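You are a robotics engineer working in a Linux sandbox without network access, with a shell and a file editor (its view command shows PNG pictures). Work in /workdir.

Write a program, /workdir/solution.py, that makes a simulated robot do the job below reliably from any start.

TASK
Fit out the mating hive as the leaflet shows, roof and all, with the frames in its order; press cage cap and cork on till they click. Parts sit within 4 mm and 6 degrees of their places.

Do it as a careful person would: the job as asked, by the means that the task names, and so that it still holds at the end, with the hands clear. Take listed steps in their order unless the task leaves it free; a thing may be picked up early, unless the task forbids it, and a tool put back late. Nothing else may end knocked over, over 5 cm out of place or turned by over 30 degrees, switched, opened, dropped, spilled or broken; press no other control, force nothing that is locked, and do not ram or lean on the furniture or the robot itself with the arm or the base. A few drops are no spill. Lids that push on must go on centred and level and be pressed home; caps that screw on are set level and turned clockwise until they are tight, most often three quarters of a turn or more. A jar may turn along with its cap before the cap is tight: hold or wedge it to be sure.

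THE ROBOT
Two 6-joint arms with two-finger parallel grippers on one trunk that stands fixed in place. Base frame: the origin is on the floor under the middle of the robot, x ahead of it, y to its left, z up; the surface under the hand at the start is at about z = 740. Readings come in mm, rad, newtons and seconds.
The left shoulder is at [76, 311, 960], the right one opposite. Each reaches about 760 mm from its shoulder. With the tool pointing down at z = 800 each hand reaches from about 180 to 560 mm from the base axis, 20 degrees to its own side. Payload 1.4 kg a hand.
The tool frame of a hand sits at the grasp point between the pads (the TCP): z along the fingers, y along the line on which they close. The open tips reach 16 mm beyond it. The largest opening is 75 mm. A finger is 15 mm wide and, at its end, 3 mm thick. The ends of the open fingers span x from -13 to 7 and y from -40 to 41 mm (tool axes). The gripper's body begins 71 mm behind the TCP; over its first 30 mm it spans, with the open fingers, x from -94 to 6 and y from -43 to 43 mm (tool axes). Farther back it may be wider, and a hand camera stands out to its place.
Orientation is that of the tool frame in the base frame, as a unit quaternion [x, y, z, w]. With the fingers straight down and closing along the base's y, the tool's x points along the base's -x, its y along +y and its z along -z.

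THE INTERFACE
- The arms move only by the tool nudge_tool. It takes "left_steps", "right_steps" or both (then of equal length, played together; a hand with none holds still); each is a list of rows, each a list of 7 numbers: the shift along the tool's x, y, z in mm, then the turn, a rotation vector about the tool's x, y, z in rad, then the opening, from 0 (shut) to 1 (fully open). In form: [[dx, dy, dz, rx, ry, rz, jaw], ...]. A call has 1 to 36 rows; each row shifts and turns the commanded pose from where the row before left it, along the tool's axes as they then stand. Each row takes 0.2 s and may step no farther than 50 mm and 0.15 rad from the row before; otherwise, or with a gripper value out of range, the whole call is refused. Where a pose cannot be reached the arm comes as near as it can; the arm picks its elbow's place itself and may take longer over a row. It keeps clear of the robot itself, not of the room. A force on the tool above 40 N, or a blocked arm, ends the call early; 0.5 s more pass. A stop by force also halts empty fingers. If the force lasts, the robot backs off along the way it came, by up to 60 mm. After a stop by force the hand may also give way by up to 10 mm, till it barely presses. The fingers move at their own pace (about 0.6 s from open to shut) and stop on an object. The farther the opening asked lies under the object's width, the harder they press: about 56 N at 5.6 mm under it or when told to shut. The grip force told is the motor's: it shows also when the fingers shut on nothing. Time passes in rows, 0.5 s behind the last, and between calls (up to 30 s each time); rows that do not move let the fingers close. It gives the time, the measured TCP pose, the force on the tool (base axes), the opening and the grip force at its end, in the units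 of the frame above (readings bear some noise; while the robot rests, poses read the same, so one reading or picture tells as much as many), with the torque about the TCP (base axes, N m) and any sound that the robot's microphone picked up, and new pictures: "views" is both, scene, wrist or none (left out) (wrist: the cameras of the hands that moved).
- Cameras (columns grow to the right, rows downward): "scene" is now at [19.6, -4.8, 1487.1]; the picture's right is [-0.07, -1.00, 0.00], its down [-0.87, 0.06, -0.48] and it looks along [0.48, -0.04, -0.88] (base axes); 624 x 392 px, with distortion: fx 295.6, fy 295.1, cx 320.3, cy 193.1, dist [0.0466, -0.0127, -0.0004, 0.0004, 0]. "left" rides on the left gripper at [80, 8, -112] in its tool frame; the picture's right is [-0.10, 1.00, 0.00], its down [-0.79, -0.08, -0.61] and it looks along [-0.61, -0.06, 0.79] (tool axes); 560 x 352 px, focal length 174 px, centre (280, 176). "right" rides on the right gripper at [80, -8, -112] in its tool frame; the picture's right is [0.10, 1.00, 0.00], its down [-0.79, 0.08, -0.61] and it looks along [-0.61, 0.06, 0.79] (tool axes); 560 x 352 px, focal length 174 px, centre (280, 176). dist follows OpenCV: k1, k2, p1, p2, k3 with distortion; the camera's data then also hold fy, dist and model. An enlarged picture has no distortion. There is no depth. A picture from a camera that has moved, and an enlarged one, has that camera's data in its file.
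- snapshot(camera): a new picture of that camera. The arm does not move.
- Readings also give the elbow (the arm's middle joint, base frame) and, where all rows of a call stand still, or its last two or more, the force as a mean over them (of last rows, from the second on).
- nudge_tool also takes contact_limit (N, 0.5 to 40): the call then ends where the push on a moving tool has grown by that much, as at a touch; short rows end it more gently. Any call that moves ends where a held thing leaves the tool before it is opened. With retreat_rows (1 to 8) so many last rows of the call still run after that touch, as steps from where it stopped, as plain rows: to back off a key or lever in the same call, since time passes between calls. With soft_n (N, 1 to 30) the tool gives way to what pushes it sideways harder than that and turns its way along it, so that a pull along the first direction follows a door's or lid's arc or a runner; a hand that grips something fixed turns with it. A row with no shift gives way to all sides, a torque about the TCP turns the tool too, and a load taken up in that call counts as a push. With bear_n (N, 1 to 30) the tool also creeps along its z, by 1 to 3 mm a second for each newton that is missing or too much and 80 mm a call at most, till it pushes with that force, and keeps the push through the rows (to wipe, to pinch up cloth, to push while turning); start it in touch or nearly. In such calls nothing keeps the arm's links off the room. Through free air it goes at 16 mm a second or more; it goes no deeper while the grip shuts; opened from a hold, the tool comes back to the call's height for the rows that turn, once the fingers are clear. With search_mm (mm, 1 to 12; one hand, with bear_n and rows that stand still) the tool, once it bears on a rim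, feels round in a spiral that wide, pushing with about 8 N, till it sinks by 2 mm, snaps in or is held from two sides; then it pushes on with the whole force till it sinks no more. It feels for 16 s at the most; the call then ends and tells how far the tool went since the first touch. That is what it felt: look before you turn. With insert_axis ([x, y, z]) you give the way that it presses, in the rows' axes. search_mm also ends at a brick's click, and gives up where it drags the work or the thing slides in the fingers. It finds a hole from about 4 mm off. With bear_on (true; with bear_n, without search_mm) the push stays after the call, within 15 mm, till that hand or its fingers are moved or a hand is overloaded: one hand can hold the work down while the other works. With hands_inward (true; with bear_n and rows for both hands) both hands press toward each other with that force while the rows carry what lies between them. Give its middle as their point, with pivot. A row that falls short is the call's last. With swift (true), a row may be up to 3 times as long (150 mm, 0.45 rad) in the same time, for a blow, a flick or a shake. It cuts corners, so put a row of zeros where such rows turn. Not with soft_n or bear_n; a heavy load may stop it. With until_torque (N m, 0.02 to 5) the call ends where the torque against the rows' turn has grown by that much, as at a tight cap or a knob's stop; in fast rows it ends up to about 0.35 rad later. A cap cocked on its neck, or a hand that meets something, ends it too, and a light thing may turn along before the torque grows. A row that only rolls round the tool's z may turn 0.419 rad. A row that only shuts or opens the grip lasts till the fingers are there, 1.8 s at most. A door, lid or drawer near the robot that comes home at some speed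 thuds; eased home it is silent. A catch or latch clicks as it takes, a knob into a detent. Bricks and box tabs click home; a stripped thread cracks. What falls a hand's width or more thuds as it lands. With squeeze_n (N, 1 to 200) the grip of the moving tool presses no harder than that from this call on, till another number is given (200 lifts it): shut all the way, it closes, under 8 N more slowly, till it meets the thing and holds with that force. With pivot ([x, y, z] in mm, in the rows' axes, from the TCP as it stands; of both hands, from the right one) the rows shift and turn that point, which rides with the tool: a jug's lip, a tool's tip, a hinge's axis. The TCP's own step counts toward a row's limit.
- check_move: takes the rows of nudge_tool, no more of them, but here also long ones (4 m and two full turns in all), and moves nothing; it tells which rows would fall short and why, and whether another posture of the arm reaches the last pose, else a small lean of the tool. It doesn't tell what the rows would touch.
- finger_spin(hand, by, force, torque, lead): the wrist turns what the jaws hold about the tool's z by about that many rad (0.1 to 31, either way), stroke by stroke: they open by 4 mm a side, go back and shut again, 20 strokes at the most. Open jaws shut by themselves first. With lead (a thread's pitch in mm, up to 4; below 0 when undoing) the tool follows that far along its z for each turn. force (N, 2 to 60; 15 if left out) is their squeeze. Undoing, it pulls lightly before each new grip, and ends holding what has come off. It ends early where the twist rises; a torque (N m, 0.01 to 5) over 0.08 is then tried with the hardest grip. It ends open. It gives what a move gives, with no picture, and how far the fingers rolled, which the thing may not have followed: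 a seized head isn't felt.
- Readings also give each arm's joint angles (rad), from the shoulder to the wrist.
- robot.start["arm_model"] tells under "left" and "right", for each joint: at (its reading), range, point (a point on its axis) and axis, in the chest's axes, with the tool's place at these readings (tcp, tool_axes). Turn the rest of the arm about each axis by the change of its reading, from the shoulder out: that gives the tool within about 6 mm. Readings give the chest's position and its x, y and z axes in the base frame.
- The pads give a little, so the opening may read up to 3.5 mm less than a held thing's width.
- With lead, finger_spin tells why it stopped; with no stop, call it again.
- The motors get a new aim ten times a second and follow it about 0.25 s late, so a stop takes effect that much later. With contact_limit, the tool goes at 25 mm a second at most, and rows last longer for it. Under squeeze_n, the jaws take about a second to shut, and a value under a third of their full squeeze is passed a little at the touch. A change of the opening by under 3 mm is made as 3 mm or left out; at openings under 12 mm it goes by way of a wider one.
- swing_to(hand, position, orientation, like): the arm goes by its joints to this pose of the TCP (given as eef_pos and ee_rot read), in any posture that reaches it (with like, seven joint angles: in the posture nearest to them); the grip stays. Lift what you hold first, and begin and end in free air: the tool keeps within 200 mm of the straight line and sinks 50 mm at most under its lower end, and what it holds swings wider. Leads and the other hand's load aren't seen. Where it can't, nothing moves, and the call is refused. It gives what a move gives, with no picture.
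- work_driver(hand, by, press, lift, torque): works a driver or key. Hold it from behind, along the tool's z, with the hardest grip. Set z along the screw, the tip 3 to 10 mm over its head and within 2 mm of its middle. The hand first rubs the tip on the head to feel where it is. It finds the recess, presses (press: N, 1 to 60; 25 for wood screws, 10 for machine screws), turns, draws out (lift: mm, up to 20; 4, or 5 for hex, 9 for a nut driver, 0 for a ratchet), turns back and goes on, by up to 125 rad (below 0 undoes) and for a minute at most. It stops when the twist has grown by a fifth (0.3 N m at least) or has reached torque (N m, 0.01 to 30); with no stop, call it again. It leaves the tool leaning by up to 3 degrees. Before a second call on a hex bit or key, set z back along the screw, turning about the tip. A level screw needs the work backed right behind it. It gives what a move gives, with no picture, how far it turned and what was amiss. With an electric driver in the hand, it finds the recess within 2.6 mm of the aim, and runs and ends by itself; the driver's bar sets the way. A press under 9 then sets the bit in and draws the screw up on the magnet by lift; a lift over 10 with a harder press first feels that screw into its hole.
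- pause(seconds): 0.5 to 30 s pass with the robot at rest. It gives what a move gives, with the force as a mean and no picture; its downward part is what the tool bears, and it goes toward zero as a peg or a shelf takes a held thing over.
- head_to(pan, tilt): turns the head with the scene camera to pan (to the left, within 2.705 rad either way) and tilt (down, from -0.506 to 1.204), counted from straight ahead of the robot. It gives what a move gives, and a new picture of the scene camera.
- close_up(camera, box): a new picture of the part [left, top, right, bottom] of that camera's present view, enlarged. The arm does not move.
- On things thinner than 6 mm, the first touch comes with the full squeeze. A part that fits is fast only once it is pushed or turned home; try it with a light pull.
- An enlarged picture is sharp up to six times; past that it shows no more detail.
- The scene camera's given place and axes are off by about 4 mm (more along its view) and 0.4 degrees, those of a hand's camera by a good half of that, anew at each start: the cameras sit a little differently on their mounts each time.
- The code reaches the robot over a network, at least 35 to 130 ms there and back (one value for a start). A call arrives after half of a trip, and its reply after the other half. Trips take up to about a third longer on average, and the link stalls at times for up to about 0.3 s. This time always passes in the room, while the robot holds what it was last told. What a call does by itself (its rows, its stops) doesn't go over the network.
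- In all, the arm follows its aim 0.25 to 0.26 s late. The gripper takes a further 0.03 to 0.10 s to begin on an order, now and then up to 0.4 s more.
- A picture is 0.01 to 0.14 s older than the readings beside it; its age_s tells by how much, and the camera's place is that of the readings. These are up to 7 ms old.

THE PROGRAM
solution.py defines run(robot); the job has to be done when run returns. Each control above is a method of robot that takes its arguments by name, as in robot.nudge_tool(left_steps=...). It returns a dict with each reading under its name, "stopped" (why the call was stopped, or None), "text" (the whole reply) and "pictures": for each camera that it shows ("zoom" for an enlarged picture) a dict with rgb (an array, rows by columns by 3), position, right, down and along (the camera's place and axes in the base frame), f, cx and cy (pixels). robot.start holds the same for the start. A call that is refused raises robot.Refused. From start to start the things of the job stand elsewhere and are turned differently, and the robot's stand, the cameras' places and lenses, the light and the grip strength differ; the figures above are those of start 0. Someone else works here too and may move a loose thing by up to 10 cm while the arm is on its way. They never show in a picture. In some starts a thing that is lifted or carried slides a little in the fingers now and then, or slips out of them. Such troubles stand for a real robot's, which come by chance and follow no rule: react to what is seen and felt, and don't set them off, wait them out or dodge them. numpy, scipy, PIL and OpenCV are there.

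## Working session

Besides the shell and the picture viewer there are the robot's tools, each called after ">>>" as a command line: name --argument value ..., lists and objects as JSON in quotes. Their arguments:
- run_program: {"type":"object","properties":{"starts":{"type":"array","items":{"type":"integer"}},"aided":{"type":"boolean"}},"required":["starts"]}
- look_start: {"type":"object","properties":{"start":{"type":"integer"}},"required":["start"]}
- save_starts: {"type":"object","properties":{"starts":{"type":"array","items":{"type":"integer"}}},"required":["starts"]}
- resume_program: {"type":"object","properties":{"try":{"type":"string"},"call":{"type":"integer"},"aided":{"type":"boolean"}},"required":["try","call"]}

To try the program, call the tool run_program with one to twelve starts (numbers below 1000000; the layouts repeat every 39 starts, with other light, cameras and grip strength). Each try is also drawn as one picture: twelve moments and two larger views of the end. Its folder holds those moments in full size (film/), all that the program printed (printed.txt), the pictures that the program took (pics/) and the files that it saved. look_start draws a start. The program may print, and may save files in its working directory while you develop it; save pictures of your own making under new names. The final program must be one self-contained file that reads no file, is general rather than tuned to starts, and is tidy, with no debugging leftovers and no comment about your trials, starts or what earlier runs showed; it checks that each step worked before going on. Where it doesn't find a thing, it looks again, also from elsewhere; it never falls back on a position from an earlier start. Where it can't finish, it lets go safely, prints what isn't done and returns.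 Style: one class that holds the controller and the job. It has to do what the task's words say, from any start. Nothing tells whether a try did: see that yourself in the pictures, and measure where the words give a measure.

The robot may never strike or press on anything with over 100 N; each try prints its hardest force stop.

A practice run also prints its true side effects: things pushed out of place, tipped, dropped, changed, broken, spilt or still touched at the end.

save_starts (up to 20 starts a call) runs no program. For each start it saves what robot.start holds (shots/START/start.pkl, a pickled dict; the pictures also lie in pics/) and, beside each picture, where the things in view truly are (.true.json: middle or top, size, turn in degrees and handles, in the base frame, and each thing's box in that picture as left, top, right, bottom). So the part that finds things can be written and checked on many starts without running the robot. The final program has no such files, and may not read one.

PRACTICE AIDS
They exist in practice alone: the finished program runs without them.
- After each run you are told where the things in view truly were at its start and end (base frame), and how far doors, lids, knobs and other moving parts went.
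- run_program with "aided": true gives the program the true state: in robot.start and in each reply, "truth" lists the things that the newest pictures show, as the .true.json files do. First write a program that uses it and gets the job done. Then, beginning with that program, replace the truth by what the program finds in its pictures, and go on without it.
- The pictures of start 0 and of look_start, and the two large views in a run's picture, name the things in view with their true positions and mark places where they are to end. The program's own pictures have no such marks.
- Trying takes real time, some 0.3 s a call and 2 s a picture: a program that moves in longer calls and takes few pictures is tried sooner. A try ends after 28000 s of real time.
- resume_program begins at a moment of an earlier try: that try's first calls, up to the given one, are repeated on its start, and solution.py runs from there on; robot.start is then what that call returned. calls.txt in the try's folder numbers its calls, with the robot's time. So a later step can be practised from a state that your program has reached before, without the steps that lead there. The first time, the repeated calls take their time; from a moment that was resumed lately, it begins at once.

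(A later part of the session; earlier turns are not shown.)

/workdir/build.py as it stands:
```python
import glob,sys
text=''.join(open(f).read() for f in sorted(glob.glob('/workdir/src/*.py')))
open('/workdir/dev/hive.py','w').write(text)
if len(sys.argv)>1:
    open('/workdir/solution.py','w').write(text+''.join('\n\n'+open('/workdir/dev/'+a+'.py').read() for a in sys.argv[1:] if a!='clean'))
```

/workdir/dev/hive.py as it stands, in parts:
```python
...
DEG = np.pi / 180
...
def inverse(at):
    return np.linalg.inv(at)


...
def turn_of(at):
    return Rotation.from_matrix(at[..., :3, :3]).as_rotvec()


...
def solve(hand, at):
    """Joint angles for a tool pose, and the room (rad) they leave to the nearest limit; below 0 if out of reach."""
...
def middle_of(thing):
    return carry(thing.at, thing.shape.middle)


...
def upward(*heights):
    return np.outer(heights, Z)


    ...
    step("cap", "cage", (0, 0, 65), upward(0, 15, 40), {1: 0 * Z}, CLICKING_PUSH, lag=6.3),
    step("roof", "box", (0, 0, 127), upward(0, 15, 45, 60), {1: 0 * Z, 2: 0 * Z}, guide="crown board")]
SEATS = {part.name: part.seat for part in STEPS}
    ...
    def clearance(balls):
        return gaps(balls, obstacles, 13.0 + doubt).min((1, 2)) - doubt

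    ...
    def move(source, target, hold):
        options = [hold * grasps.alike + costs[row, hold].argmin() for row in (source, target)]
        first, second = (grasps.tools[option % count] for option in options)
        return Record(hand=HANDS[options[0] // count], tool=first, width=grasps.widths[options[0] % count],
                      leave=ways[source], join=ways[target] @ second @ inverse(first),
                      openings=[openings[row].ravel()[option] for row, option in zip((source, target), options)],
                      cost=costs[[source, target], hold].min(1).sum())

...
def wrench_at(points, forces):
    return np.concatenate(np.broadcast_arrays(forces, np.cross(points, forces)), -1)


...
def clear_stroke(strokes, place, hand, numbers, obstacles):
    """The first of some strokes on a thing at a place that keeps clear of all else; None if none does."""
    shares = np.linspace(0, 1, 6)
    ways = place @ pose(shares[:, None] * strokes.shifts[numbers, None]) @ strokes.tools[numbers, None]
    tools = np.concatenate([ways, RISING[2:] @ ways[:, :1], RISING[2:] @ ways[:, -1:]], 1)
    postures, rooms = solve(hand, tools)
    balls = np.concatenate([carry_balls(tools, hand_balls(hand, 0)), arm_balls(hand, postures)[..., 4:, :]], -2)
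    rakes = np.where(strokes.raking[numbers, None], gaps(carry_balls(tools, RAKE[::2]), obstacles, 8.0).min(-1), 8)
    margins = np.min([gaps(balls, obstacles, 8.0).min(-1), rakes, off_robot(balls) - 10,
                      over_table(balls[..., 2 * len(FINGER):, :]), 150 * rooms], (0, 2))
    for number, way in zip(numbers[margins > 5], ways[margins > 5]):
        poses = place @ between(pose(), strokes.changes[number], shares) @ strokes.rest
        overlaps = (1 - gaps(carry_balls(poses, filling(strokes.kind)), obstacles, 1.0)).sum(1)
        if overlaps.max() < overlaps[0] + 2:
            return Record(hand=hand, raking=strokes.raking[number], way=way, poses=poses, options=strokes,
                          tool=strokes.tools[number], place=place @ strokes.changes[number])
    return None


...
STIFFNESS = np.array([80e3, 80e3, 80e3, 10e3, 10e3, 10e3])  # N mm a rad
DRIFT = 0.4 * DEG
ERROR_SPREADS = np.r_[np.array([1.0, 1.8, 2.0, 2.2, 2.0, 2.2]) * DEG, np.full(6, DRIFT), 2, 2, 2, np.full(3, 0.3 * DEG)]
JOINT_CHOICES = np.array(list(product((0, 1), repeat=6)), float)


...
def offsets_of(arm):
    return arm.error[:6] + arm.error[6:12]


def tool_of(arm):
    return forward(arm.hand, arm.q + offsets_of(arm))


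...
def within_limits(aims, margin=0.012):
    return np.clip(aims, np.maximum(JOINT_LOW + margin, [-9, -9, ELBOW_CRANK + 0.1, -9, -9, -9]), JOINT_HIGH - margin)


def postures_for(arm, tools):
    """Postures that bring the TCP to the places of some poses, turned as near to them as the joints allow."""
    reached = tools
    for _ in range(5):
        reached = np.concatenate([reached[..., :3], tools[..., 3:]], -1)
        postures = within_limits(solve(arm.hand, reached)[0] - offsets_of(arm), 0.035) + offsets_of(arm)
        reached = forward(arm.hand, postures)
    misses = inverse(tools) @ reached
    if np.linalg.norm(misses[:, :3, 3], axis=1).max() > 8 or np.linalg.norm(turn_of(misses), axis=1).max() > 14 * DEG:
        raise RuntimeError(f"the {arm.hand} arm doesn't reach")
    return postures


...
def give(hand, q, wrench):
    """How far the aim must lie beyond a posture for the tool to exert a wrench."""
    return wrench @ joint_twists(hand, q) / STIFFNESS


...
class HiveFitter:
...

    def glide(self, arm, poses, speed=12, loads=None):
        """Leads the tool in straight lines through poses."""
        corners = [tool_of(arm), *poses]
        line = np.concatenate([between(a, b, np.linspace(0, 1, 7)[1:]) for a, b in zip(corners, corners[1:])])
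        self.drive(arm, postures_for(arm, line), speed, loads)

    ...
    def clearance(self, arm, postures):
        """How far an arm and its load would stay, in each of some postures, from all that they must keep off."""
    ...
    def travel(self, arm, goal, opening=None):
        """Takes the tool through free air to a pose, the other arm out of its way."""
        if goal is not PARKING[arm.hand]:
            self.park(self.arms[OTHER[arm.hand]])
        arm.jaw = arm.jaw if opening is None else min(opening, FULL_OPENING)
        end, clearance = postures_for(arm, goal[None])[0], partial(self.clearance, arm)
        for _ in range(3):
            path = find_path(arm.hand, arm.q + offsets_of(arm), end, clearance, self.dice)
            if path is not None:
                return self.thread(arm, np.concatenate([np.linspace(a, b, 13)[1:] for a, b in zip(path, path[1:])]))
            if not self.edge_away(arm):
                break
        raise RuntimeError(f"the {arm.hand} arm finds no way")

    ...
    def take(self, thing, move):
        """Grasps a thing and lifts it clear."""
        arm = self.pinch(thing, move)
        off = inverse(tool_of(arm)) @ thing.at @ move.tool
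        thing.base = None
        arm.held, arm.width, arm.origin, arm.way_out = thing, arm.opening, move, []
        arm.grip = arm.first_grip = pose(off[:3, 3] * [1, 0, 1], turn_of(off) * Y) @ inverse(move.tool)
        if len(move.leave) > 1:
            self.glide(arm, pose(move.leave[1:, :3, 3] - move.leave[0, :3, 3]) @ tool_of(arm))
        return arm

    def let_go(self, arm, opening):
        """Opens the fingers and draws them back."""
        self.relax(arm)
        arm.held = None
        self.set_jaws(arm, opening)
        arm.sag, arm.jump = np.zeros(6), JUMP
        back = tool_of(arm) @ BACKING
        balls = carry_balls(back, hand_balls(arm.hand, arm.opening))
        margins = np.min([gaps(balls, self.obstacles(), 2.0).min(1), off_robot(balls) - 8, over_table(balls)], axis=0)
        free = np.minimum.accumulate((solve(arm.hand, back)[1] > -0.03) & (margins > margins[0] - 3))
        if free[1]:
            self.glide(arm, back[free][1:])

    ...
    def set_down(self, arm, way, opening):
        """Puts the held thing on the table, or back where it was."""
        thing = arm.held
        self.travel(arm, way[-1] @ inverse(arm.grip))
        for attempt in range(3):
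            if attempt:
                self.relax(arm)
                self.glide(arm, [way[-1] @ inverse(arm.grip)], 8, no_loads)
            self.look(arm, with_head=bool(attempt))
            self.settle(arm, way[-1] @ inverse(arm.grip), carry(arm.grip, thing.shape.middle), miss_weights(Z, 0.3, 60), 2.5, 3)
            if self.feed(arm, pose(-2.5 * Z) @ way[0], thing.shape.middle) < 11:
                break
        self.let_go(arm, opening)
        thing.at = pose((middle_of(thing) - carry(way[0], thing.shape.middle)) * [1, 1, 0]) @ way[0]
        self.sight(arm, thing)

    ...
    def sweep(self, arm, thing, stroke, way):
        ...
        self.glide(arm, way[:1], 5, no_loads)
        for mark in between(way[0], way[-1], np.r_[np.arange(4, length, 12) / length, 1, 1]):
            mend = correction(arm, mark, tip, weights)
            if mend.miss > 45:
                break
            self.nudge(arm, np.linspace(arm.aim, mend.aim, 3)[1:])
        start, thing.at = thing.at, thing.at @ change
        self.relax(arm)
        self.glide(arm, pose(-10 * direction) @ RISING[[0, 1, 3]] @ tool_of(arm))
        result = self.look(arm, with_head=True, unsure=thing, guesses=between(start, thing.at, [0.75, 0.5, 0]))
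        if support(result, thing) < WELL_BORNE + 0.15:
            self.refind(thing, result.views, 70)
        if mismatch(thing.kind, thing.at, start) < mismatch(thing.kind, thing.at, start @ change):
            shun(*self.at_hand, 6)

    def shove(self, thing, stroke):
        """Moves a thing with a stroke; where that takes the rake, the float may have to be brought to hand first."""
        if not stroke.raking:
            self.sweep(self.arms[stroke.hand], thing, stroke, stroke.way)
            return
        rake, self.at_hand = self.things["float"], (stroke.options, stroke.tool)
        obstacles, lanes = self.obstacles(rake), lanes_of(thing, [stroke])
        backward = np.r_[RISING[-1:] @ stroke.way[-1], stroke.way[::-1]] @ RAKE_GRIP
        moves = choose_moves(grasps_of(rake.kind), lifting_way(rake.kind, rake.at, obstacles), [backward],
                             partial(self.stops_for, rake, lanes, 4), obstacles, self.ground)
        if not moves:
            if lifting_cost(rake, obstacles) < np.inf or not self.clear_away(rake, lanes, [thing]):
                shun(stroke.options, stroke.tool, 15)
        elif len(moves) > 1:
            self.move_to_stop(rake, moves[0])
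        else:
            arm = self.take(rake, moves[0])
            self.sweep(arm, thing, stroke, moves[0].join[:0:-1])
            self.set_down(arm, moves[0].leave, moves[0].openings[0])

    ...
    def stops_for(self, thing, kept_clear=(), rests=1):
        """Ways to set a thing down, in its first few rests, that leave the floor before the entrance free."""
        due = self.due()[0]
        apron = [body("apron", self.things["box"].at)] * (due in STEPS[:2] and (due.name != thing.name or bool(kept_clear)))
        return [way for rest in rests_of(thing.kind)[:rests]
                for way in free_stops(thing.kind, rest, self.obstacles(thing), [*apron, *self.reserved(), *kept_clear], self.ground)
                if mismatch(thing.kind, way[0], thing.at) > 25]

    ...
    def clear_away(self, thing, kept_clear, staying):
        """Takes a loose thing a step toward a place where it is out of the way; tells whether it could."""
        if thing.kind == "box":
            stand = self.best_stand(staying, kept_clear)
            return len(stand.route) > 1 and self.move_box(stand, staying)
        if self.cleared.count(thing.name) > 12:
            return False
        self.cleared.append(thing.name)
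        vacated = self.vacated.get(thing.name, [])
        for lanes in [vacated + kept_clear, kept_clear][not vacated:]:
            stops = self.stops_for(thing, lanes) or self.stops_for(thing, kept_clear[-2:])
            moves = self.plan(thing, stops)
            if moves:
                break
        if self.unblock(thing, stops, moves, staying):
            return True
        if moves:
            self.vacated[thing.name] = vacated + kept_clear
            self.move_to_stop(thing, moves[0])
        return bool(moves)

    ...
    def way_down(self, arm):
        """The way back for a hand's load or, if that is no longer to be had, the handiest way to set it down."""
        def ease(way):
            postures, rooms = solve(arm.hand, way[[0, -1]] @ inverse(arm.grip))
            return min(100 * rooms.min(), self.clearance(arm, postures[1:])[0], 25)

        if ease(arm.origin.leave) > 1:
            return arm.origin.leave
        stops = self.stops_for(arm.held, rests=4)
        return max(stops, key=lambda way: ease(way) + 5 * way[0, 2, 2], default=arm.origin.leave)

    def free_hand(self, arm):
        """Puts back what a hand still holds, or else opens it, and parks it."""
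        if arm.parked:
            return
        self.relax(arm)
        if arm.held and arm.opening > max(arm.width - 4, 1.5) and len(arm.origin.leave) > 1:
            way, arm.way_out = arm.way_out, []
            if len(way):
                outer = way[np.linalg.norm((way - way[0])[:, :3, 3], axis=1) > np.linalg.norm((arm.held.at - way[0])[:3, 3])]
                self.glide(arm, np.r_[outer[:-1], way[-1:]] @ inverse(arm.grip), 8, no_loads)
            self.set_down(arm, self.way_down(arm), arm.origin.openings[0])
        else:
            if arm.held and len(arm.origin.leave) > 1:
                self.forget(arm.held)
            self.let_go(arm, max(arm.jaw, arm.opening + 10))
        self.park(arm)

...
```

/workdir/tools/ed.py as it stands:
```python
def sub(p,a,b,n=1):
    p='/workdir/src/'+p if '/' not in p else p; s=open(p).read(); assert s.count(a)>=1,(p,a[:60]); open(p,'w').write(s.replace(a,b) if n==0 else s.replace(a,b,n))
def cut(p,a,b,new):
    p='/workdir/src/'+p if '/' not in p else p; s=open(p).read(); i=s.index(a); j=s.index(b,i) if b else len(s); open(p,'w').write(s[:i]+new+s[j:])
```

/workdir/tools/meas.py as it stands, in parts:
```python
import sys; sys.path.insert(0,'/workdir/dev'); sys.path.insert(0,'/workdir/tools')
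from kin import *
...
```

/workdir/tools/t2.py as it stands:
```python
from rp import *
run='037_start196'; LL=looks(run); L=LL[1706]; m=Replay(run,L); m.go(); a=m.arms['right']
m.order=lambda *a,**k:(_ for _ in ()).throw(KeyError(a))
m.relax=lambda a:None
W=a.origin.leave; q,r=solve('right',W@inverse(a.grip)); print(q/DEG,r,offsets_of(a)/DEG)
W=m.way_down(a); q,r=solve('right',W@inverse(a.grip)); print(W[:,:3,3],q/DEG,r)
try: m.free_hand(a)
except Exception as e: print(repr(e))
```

```bash
cd /workdir; cat > /tmp/e8.py <<'EOF'
import sys; sys.path[:0]=['/workdir/tools','/workdir']
from ed import *
sub('68_control.py','''def postures_for(arm, tools):
    """Postures that bring the TCP to the places of some poses, turned as near to them as the joints allow."""''','''def postures_for(arm, tools, leeway):
    """Postures that bring the TCP within a leeway of some poses, turned as near to them as the joints allow."""''')
sub('68_control.py','''axis=1).max() > 8 or np.linalg.norm(turn_of(misses), axis=1).max() > 14 * DEG:''','''axis=1).max() > leeway or np.linalg.norm(turn_of(misses), axis=1).max() > 0.2 + leeway / 160:''')
sub('68_control.py','''DRIFT = 0.4 * DEG
''','''DRIFT = 0.4 * DEG
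EXACTLY, ROUGHLY = 8, 25  # how far the tool may fall short of a pose at the edge of its reach
WEIGHTS = {"roof": 2.8}  # N; the other parts hardly make an arm sag
''')
sub('70_robot.py','''    def glide(self, arm, poses, speed=12, loads=None):''','''    def glide(self, arm, poses, speed=12, loads=None, leeway=EXACTLY):''')
sub('70_robot.py','''postures_for(arm, line), speed''','''postures_for(arm, line, leeway), speed''')
sub('70_robot.py','''postures_for(arm, goal[None])[0]''','''postures_for(arm, goal[None], ROUGHLY)[0]''')
sub('75_handle.py','''            self.glide(arm, back[free][1:])''','''            self.glide(arm, back[free][1:], leeway=ROUGHLY)''')
sub('75_handle.py','''                self.glide(arm, [way[-1] @ inverse(arm.grip)], 8, no_loads)''','''                self.glide(arm, [way[-1] @ inverse(arm.grip)], 8, no_loads, ROUGHLY)''')
sub('75_handle.py','''        if len(move.leave) > 1:
''','''        if len(move.leave) > 1:
            arm.sag = arm.sag + give(arm.hand, arm.q, wrench_at(middle_of(thing), WEIGHTS.get(thing.kind, 0) * Z))
''')
sub('77_slide.py','''RISING[[0, 1, 3]] @ tool_of(arm))''','''RISING[[0, 1, 3]] @ tool_of(arm), leeway=ROUGHLY)''')
sub('77_slide.py','''self.set_down(arm, moves[0].leave, moves[0].openings[0])''','''self.set_down(arm, self.way_down(arm), moves[0].openings[0])''')
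sub('79_run.py','''inverse(arm.grip), 8, no_loads)''','''inverse(arm.grip), 8, no_loads, ROUGHLY)''')
cut('79_run.py','''            postures, rooms = solve''','''        stops = self''','''            postures, rooms = solve(arm.hand, way[[0, -1]] @ inverse(arm.grip))
            strain = np.abs(within_limits(postures - offsets_of(arm), 0.035) + offsets_of(arm) - postures).max()
            return min(100 * (rooms.min() - 2 * strain), self.clearance(arm, postures[1:])[0], 25)

        if ease(arm.origin.leave) > 2:
            return arm.origin.leave
''')
sub('79_run.py','''        stops = self.stops_for(arm.held, rests=4)
        return max(stops, key=lambda way: ease(way) + 5 * way[0, 2, 2], default=arm.origin.leave)''','''        return max([arm.origin.leave, *self.stops_for(arm.held, rests=4)], key=lambda way: ease(way) + 5 * way[0, 2, 2])''')
sub('35_steps.py','upward(0, 15, 45, 60)','upward(0, 15, 48, 64)')
EOF
python3 /tmp/e8.py; python3 build.py; grep -n "postures_for(" dev/hive.py tools/*.py; cd tools; export OMP_NUM_THREADS=1; python3 t2.py | tail -8; cat ../src/60_plan.py
```

```text
dev/hive.py:1821:def postures_for(arm, tools, leeway):
dev/hive.py:2033:        self.drive(arm, postures_for(arm, line, leeway), speed, loads)
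dev/hive.py:2063:        end, clearance = postures_for(arm, goal[None], ROUGHLY)[0], partial(self.clearance, arm)
 [  68.48   75.97   26.26   67.84  -32.93 -107.83]
 [  68.48   76.57   22.77   70.73  -32.93 -107.83]] [0.05 0.04 0.03 0.01] [ 1.39 -1.93  4.42 -4.32 -2.35 -0.48]
[[ 490. -620.  740.]
 [ 490. -620.  752.]
 [ 490. -620.  770.]] [[-50.38  58.69  65.01  48.52  33.44 103.96]
 [-50.38  57.59  64.24  50.37  33.44 103.96]
 [-50.38  56.13  62.78  53.3   33.44 103.96]] [0.24 0.24 0.24]
KeyError(('nudge_tool',))
# ---------------------------------------------------------------- clearances

ROBOT = body("robot", pose())


def gaps(balls, bodies, far=40.0):
    """Distance from each ball to the nearest body, up to a limit."""
    flat = np.array(balls.reshape(-1, 4).T, np.float32, order="C")
    points, radii, least = flat[:3], flat[3], np.full(flat.shape[1], far, np.float32)
    for thing in bodies:
        form, corners = thing.shape, np.float32(corners_of(thing))[..., None]
        near = np.flatnonzero(np.maximum(corners.min(0) - points, points - corners.max(0)).max(0) < least + radii)
        if len(near):
            local = np.float32(thing.at[:3, :3].T @ (points[:, near] - thing.at[:3, 3:]))
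            offsets = np.abs(local[:, None] - np.float32(form.middles.T[..., None]))
            offsets[0, form.round] = np.hypot(offsets[0, form.round], offsets[1, form.round])
            offsets[1, form.round] = 0
            outside = offsets - np.float32(form.halves.T[..., None])
            distance = np.sqrt((np.maximum(outside, 0) ** 2).sum(0)) + np.minimum(outside.max(0), 0)
            least[near] = np.minimum(least[near], distance.min(0) - radii[near])
    return least.reshape(balls.shape[:-1])


def over_table(balls):
    return (balls[..., 2] - balls[..., 3] - TABLE).min(-1)


def off_table(points, ground):
    """How far points reach beyond the lines that bound the table's top."""
    return (points[..., :2] @ ground[:, :2].T + ground[:, 2]).max((-1, -2))


def off_robot(balls):
    """How far the balls stay from where the robot's guard against itself begins."""
    return gaps(np.concatenate([balls[..., :3], balls[..., 3:].clip(20)], -1), [ROBOT]).min(-1)


@cache
def filling(kind):
    """Balls that fill a thing's outline."""
    form = SHAPES[kind]
    counts = np.ceil(2 * form.half / np.clip(form.half.max() / 3.5, 12, 30)).astype(int)
    cell = form.half / counts
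    middles = np.array(list(product(*[np.linspace(-h, h, n) for h, n in zip(form.half - cell, counts)]))) + form.middle
    balls = np.c_[middles, np.full(len(middles), 0.8 * np.linalg.norm(cell))]
    return balls[gaps(balls, [body(kind, pose())]) < 0]


# ---------------------------------------------------------------- grasps

def all_round(middle, width, cost):
    return [(middle, np.array([np.cos(a), np.sin(a), 0]), width, cost) for a in np.arange(6) * np.pi / 6]


# Where the fingers may pinch a thing: the middle, the line of closing, the width, and how poor a hold it is.
FRAME_PINCHES = [((0, 0, 87), X, 19, 0), ((0, 22, 87), X, 19, 1.5), ((0, 67, 89), Z, 10, 5), ((0, 54, 50), X, 19, 6)]
PINCHES = {
    "box": ([((x, 0, 120), X, 14.4, 0) for x in (-111.8, 111.8)]
            + [((x, y, 110), Y, 14.5, 1) for x in (-80, -10, 75) for y in (-72.7, 72.7)]),
    "rack": [((x, 68.5, 89), Y, 11, abs(x) / 60) for x in (-117, -80, -40, 0, 40, 80, 117)],
    "guard": ([((0, -17, 47), X, 12, 0), ((0, -21, 52), X, 12, 0.5)]
              + [((side * x, -2, z), Y, 4, 0.5) for x, z in ((22, 46), (31, 38), (32, 48)) for side in (1, -1)]),
    "landing board": [((0, -30, 19), X, 14, 0), ((0, -30, 19), Y, 14, 0.3)],
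    "foundation frame": FRAME_PINCHES, "brood frame": FRAME_PINCHES, "honey frame": FRAME_PINCHES,
    "feeder": [((0, 0, 84), X, 46, 0), ((21.25, 0, 82), X, 3.5, 0.5), ((21.25, -20, 82), X, 3.5, 1.5),
               ((21.25, 20, 82), X, 3.5, 1.5), ((0, 66, 89), Z, 10, 4)],
    "float": all_round((0, 0, 78), 11.4, 0) + all_round((0, 0, 40), 11.4, 1),
    "crown board": [((x, 0, 18), Y, 11, abs(x) / 20) for x in (-25, 0, 25)],
    "cage": ([((0, 0, 62), X, 18, 0), ((0, 13, 62), X, 18, 1), ((0, 0, 62), Y, 40, 0.5), ((0, 10, 40), X, 12, 1),
              ((0, 0, 30), Y, 34, 1)] + all_round((0, 0, 69), 11.4, 1)),
    "cap": [((0, 0, 8), X, 19, 0), ((0, 0, 6), Z, 12, 1)],
    "cork": [((0, 0, 18), X, 35.6, 0), ((0, 0, 12), Z, 24, 1)],
    "roof": [((0, 0, 57), Y, 17, 0), ((14, 0, 57), Y, 17, 2)]}
PAD = np.array([(x, 0, z, 0) for x in np.arange(-5, 6, 2) for z in np.arange(-5, 16, 2)], float)
SPARE_OPENINGS = np.array([9, 15, 26])
BACKING = pose(np.outer([0, 14, 32, 55], -Z))
HANDS = list(SIDE)
CAMERA_SIGHT = np.array([-0.58, 0, 0.81])
LINE_OF_SIGHT = np.linspace((16, 0, -22, 1), (66, 0, -92, 1), 14)
CARE = {"cork": 3, "cage": 1.5, "cap": 1.5}  # how much more a good view counts where these are fitted
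DETOUR = 6  # the cost of setting a thing down on its way


@cache
def grasps_of(kind):
    """Tool poses in a thing's own axes that pinch it well; those that its symmetry makes alike share a row."""
    options = []
    for middle, axis, width, cost in PINCHES[kind]:
        for angle, flip, shallow in product(np.arange(30) * 12 * DEG, (1, -1), (1, 6, 10, 13)):
            along = carry(spin(axis, angle), X if axis[2] else Z)
            options.append((frame_of(middle - shallow * along, flip * axis, along), width, cost))
    tools, widths, costs = (np.array(column) for column in zip(*options))
    itself = [body(kind, pose())]
    own = gaps(carry_balls(tools[:, None] @ BACKING, hand_balls("left", widths[:, None] + 8)), itself, 4.0).min((1, 2))
    pads = PAD + np.multiply.outer(widths[:, None] / 2 - 1.2, [0, 1, 0, 0])
    area = 4 * (gaps(carry_balls(tools, pads), itself, 1.0) < 0).sum(1)
    keep = (own > 2) & (area >= 36)
    tools = likenesses(kind) @ tools[keep, None]
    return Record(tools=tools.reshape(-1, 4, 4), alike=tools.shape[1], care=CARE.get(kind, 0), widths=np.repeat(widths[keep], tools.shape[1]),
                  costs=np.repeat(costs[keep] + (4 - own[keep]) / 2 + 130 / area[keep], tools.shape[1]))


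def shun(options, tool, cost=3):
    """Makes the grasps or strokes dearer that resemble one which has failed."""
    offsets = inverse(tool) @ options.tools
    near = np.exp(-(turn_of(offsets) ** 2).sum(1) / 0.3 ** 2 - (offsets[:, :3, 3] ** 2).sum(1) / 15 ** 2)
    options.costs = options.costs + cost * np.repeat(near.reshape(-1, options.alike).max(1), options.alike)


def strain(room):
    """The cost of coming close to a joint's limit."""
    return np.where(room > 0.05, 2 * ((0.3 - room).clip(0) / 0.2) ** 2 + ((0.12 - room).clip(0) / 0.03) ** 2, np.inf)


def crowding(margin):
    """The cost of coming close to another thing."""
    return np.where(margin > 1, ((8 - margin).clip(0) / 4) ** 2 + (3.5 - margin).clip(0) ** 2, np.inf)


def awkwardness(tools):
    """The cost of fingers that lean, and of a camera that looks at them from low down."""
    return 1 + tools[..., 2, 2] + 7 * (0.6 + tools[..., 2, :3] @ CAMERA_SIGHT).clip(0)


def rough_costs(grasps, ways):
    """For each way (poses of a thing, from its rest outward), hand and grasp: a cost that heeds only reach and table."""
    costs, heights = np.full((len(ways), 2, len(grasps.tools)), np.inf), {}
    for row, way in zip(costs, ways):
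        level = way[0, 2].round(3).tobytes()
        if level not in heights:
            heights[level] = over_table(carry_balls(way[0] @ grasps.tools, hand_balls("left", grasps.widths + 9)))
        above = np.flatnonzero(heights[level] > 0.5)
        for side, hand in enumerate(HANDS):
            some = above[solve(hand, way[0] @ grasps.tools[above])[1] > 0.05]
            tools = np.array([way[0] @ grasps.tools[some] @ BACKING[-1], *(way[[0, -1], None] @ grasps.tools[some])])
            row[side, some] = strain(solve(hand, tools)[1].min(0)) + grasps.costs[some] + awkwardness(tools[1])
    return costs


def exact_costs(tools, widths, way, hand, obstacles, doubt):
    """What nearness to other things adds to the cost of some grasps, and the best opening for each; the way may be off by doubt."""
    empty, laden = way[0] @ tools[:, None] @ BACKING, way @ tools[:, None]
    q, room = solve(hand, np.concatenate([empty, laden], 1))
    links = arm_balls(hand, q)[..., 4:, :]

    def hands(poses, spare):
        return carry_balls(poses, hand_balls(hand, widths[:, None] + spare))

    def clearance(balls):
        return gaps(balls, obstacles, 13.0 + doubt).min((1, 2)) - doubt

    margins = np.array([np.minimum(clearance(hands(empty, spare)), spare / 2) for spare in SPARE_OPENINGS])
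    margin = np.minimum(margins.max(0), np.minimum(clearance(hands(laden, 0)), clearance(links) - 4))
    balls = np.concatenate([hands(np.concatenate([empty, laden], 1), 9), links], 2)
    own = off_robot(balls).min(1)
    allowed = (own > 3) & (room.min(1) > 0.05) & (over_table(balls[:, :, 2 * len(FINGER):]).min(1) > 6)
    spare = SPARE_OPENINGS[(margins + 0.02 * SPARE_OPENINGS[:, None]).argmax(0)]
    unseen = gaps(carry_balls(laden[:, 0], LINE_OF_SIGHT), obstacles, 1.0).min(1) < 0
    return np.where(allowed, crowding(margin) + ((40 - own).clip(0) / 10) ** 2 + 4 * unseen, np.inf), widths + spare


def refine(costs, openings, merits, grasps, way, obstacles, doubt=0):
    """Makes the most promising rough costs (by hand and grasp) of a way exact; those then have an opening."""
    for side, hand in enumerate(HANDS):
        if not openings[side].any():
            some = np.flatnonzero(np.isfinite(costs[side]))
            balls = carry_balls(way[0] @ grasps.tools[some], hand_balls(hand, grasps.widths[some] + 9))
            costs[side, some[(gaps(balls, obstacles, 2.0).min(1) < 1) | (off_robot(balls) < 3)]] = np.inf
    merits = np.where(openings > 0, np.inf, costs + merits)
    sides, best = np.unravel_index(np.argsort(merits, axis=None)[:min(30, np.isfinite(merits).sum())], merits.shape)
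    for side in set(sides):
        some = best[sides == side]
        extra, openings[side, some] = exact_costs(grasps.tools[some], grasps.widths[some], way, HANDS[side], obstacles, doubt)
        costs[side, some] += extra


def best_hold(grasps, way, obstacles, priors=0.0):
    """The hand and grasp that suit a way best, given what each costs beforehand; None if none will do."""
    costs = rough_costs(grasps, [way])[0] + priors
    openings = np.zeros_like(costs)
    while np.isfinite(costs).any():
        side, index = np.unravel_index(costs.argmin(), costs.shape)
        if openings[side, index]:
            return Record(hand=HANDS[side], tool=grasps.tools[index], width=grasps.widths[index], leave=way, join=way,
                          openings=[openings[side, index]] * 2, cost=costs[side, index])
        refine(costs, openings, 0, grasps, way, obstacles)
    return None


def choose_moves(grasps, start, goals, stops, obstacles, ground):
    """The best chain of moves that takes a thing from a way to one of the goals, if need be by some stops.

    Each move tells the hand, the grasp, the ways that it leaves and joins, and the opening at both.
    """
    def first_costs(some):
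        risks = ((off_table(np.array([way[:1, :3, 3] for way in some]), ground) + 130).clip(0) / 50) ** 2
        return rough_costs(grasps, some).reshape(len(some), -1, grasps.alike) + risks[:, None, None]

    ways, count = [start, *goals], len(grasps.tools)
    ends, costs = np.arange(1, len(ways)), first_costs(ways)
    if len(goals) == 1:
        costs[1] += np.tile(grasps.care * awkwardness(goals[0][0] @ grasps.tools), 2).reshape(costs[1].shape)
    openings, moves, least = np.zeros_like(costs), None, np.inf

    def best_chain(length):
        layers = [np.array([0])] + [np.arange(ends[-1] + 1, len(ways))] * (length - 1) + [ends]
        least, reached, holding = costs.min(2), [np.zeros(1)], []
        for here, there in zip(layers, layers[1:]):
            holding.append((reached[-1][:, None] + least[here]).min(0))
            reached.append((holding[-1] + least[there]).min(1))
        row, chain = ends[reached[-1].argmin()], []
        for layer, held, before in zip(layers[-2::-1], holding[::-1], reached[-2::-1]):
            hold = (held + least[row]).argmin()
            chain.insert(0, (layer[(before + least[layer, hold]).argmin()], row, hold))
            row = chain[0][0]
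        return reached[-1].min(), chain

    def move(source, target, hold):
        options = [hold * grasps.alike + costs[row, hold].argmin() for row in (source, target)]
        first, second = (grasps.tools[option % count] for option in options)
        return Record(hand=HANDS[options[0] // count], tool=first, width=grasps.widths[options[0] % count],
                      leave=ways[source], join=ways[target] @ second @ inverse(first),
                      openings=[openings[row].ravel()[option] for row, option in zip((source, target), options)],
                      cost=costs[[source, target], hold].min(1).sum())

    for length in (1, 2, 3) if goals else ():
        if moves and least < costs[0].min() + costs[ends].min() + (DETOUR + 2.5) * (length - 1):
            break
        if length == 2:
            more = stops() if np.isfinite(costs[0]).any() and np.isfinite(costs[1:]).any() else []
            if not more:
                break
            ways, costs = ways + more, np.r_[costs, first_costs(more)]
            openings = np.r_[openings, np.zeros_like(costs[-len(more):])]
        for _ in range(120):
            total, chain = best_chain(length)
            if total + DETOUR * (length - 1) >= least:
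                break
            unsure = [(row, other) for *rows, hold in chain for row, other in (rows, rows[::-1])
                      if not openings[row, hold, costs[row, hold].argmin()]]
            if not unsure:
                moves, least = [move(*link) for link in chain], total + DETOUR * (length - 1)
            for row, other in unsure:
                merits = np.repeat(costs[other].min(1), grasps.alike).reshape(2, count)
                refine(costs[row].reshape(2, count), openings[row].reshape(2, count), merits, grasps, ways[row], obstacles,
                       4 * (row > ends[-1]))
    return moves


def price(moves):
    return sum(move.cost + DETOUR for move in moves) - DETOUR if moves else np.inf


def lifting_cost(thing, obstacles):
    hold = best_hold(grasps_of(thing.kind), lifting_way(thing.kind, thing.at, obstacles), obstacles)
    return hold.cost if hold else np.inf


def roomiest(tool, hand, opening, obstacles):
    """A pose just beside a grasp, to which the open fingers have the most room on their way."""
    shifts = np.array(list(product(range(-6, 7, 2), range(-3, 4), [0])))
    balls = carry_balls((tool @ pose(shifts))[:, None] @ pose(np.outer(range(0, 33, 4), -Z)), hand_balls(hand, opening))
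    margins = np.minimum(gaps(balls, obstacles, 7.0).min((1, 2)), over_table(balls).min(1) + 3)
    return tool @ pose(shifts[np.argmax(margins - 0.3 * np.linalg.norm(shifts, axis=1))])


def lifting_way(kind, at, obstacles):
    """Poses straight up from a thing's rest till it is clear of what stands around it."""
    heights = np.arange(30, 160, 14)
    clear = gaps(carry_balls(pose(np.outer(heights, Z)) @ at, filling(kind)), obstacles).min(1) > 5
    return pose(np.outer(np.linspace(0, heights[clear.argmax()], 4), Z)) @ at


def free_stops(kind, rest, obstacles, kept_clear, ground):
    """Ways to set a thing down in one of its rests where the table is free."""
    spots = np.array(list(product(np.arange(230, 700, 20), np.arange(-660, 661, 20), [0])))
    turned = spin(Z, np.arange(0, full_turn(kind, rest), 30 * DEG)) @ rest
    balls = carry_balls(pose(spots)[:, None] @ turned, filling(kind))
    room = np.minimum(gaps(balls, obstacles, 60.0).min(-1), gaps(balls, kept_clear, 60.0).min(-1) + 12)
    reach = np.min([np.abs(np.linalg.norm((spots - shoulder(hand))[:, :2], axis=1) - 400) for hand in HANDS], axis=0)
    merit = np.where((off_table(balls, ground) < -20) & (room > 15), room - (reach[:, None] - 80).clip(0) / 4, -np.inf)
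    stops = []
    while np.isfinite(merit).any() and len(stops) < 200:
        best = merit.max(1).argmax()
        stops += [pose(np.outer([0, 12, 30], Z) + spots[best]) @ at for at in turned[np.isfinite(merit[best])]]
        merit[np.linalg.norm(spots - spots[best], axis=1) < 70] = -np.inf
    return stops


# ---------------------------------------------------------------- paths through free air

def span(hand, first, second):
    """A measure (mm) of the way between two postures."""
    levers = np.array([480, 480, 400, 330, 300, 260])
    return np.linalg.norm((first - second) * levers, axis=-1)


def find_path(hand, start, end, clearance, dice):
    """Postures from start to end whose straight joins keep clear; clearance gives the margin of postures."""
    def clear(firsts, seconds):
        counts = (span(hand, firsts, seconds) / 18).astype(int) + 2
        join = np.repeat(np.arange(len(counts)), counts)
        shares = np.concatenate([np.linspace(0, 1, count) for count in counts])[:, None]
        postures = firsts[join] + shares * (seconds - firsts)[join]
        needed = np.minimum(*(margin + wanted / 140 * span(hand, postures, q) - 1.5 for margin, q in zip(at_ends, (start, end))))
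        return np.bincount(join, clearance(postures) < needed.clip(max=wanted)) == 0

    def grow(tree):
        """Adds branches, mostly upward ones, to a list of paths."""
        stems = [tree[k] for k in dice.integers(len(tree), size=100)]
        tips = np.array([stem[-1] for stem in stems])
        tools, wander = forward(hand, tips), dice.uniform(0, 1, (100, 1)) ** 2
        turned = pose(turn=0.45 * wander * dice.normal(size=(100, 3))) @ tools
        turned[:, :3, 3] = tools[:, :3, 3] + 80 * wander * dice.normal(size=(100, 3)) + np.outer(dice.uniform(0, 180, 100), Z)
        postures, room = solve(hand, turned)
        postures[room < 0.06] = tips[room < 0.06] + 0.15 * dice.normal(size=((room < 0.06).sum(), 6))
        good = (solve(hand, forward(hand, postures))[1] > 0.06) & clear(tips, postures)
        tree += [np.r_[stems[k], postures[[k]]] for k in np.flatnonzero(good)]

    def length(path):
        return span(hand, path[:-1], path[1:]).sum() + 40 * len(path)

    def shortened(path):
        skip = np.flatnonzero(clear(np.tile(path[0], (len(path) - 1, 1)), path[1:])).max(initial=0) + 1
        return np.r_[path[:1], shortened(path[skip:])] if skip < len(path) - 1 else path[[0, -1]]

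    at_ends, outs, ins = clearance(np.array([start, end])), [start[None]], [end[None]]
    for wanted in (28, 28, 28, 28, 14, 14, 14, 7, 7, 7, 7, 3, 3, 3):
        firsts, seconds = (np.array([path[-1] for path in tree]) for tree in (outs, ins))
        joins = span(hand, firsts[:, None], seconds)
        totals = np.add.outer(*([length(path) for path in tree] for tree in (outs, ins))) + joins
        some = np.r_[np.argsort(totals, axis=None)[:30], np.argsort(joins, axis=None)[:20], dice.permutation(joins.size)[:25]]
        for batch in np.array_split(sorted(set(some), key=totals.item), len(some) // 15 + 1):
            first, second = np.unravel_index(batch, totals.shape)
            for k in np.flatnonzero(clear(firsts[first], seconds[second]))[:1]:
                return shortened(np.r_[outs[first[k]], ins[second[k]][::-1]])
        grow(outs)
        grow(ins)
    return None
```

```bash
cd /workdir/tools; export OMP_NUM_THREADS=1; sed -i 's/def glide/def glide/' mock.py; (QUIET=1 timeout 400 python3 -u mock.py 7 10 > /tmp/m0.txt 2>&1 &) ; QUIET=1 timeout 400 python3 -u mock.py 4 11; sleep 10; cat /tmp/m0.txt; cd ..; python3 build.py hooks full; cp -r src dev/src_v14
```

```text
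4 159s sim1146 looks122 rake(landi,l60,-17) sweep(l 0.91) rake(guard,l100,45) sweep(l 0.98) rake(guard,l60,32) sweep(l 0.91) stop(cork,l2) stop(cap,r3) stop(feede,r2) drag(box) drag(box) lan:l10 rake(guard,l80,15) sweep(l 0.91) stop(guard,l13) gua:l14 gua:r5 fou:l7 bro:l7 sec:l7 hon:l7 fee:r7 flo:l10 cro:r3 stop(cage,l7) cag:l6 cor:l14 cap:r8 roo:r12
7 167s sim1080 looks113 shove(landi,l40,12) rake(guard,l80,43) sweep(l 0.91) rake(guard,l120,30) sweep(l 1.0) stop(float,l2) drag(box) drag(box) stop(landi,l17) lan:l20 <gua30> stop(cage,l9) gua:l15 gua:r5 fou:l7 bro:l7 sec:l7 hon:l7 fee:l7 shove(roof,r80,9) flo:l8 stop(crown,r2) cro:r2 cag:l6 stop(cork,r4) cor:r3 cap:r5 roo:r10
10 104s sim1176 looks129 stop(landi,r4) stop(cap,r3) drag(box) stop(feede,l1) stop(landi,r2) lan:r13 stop(guard,l5) gua:l12 gua:r3 stop(found,l3) fou:l9 stop(brood,l3) bro:l10 stop(secon,l3) sec:r8 stop(honey,l3) hon:r4 fee:l11 stop(float,r15) shove(crown,r40,-2) flo:r3 stop(crown,r2) cro:r1 stop(cage,l4) cag:r9 stop(cork,r4) cor:r3 cap:r5 roo:r6
```

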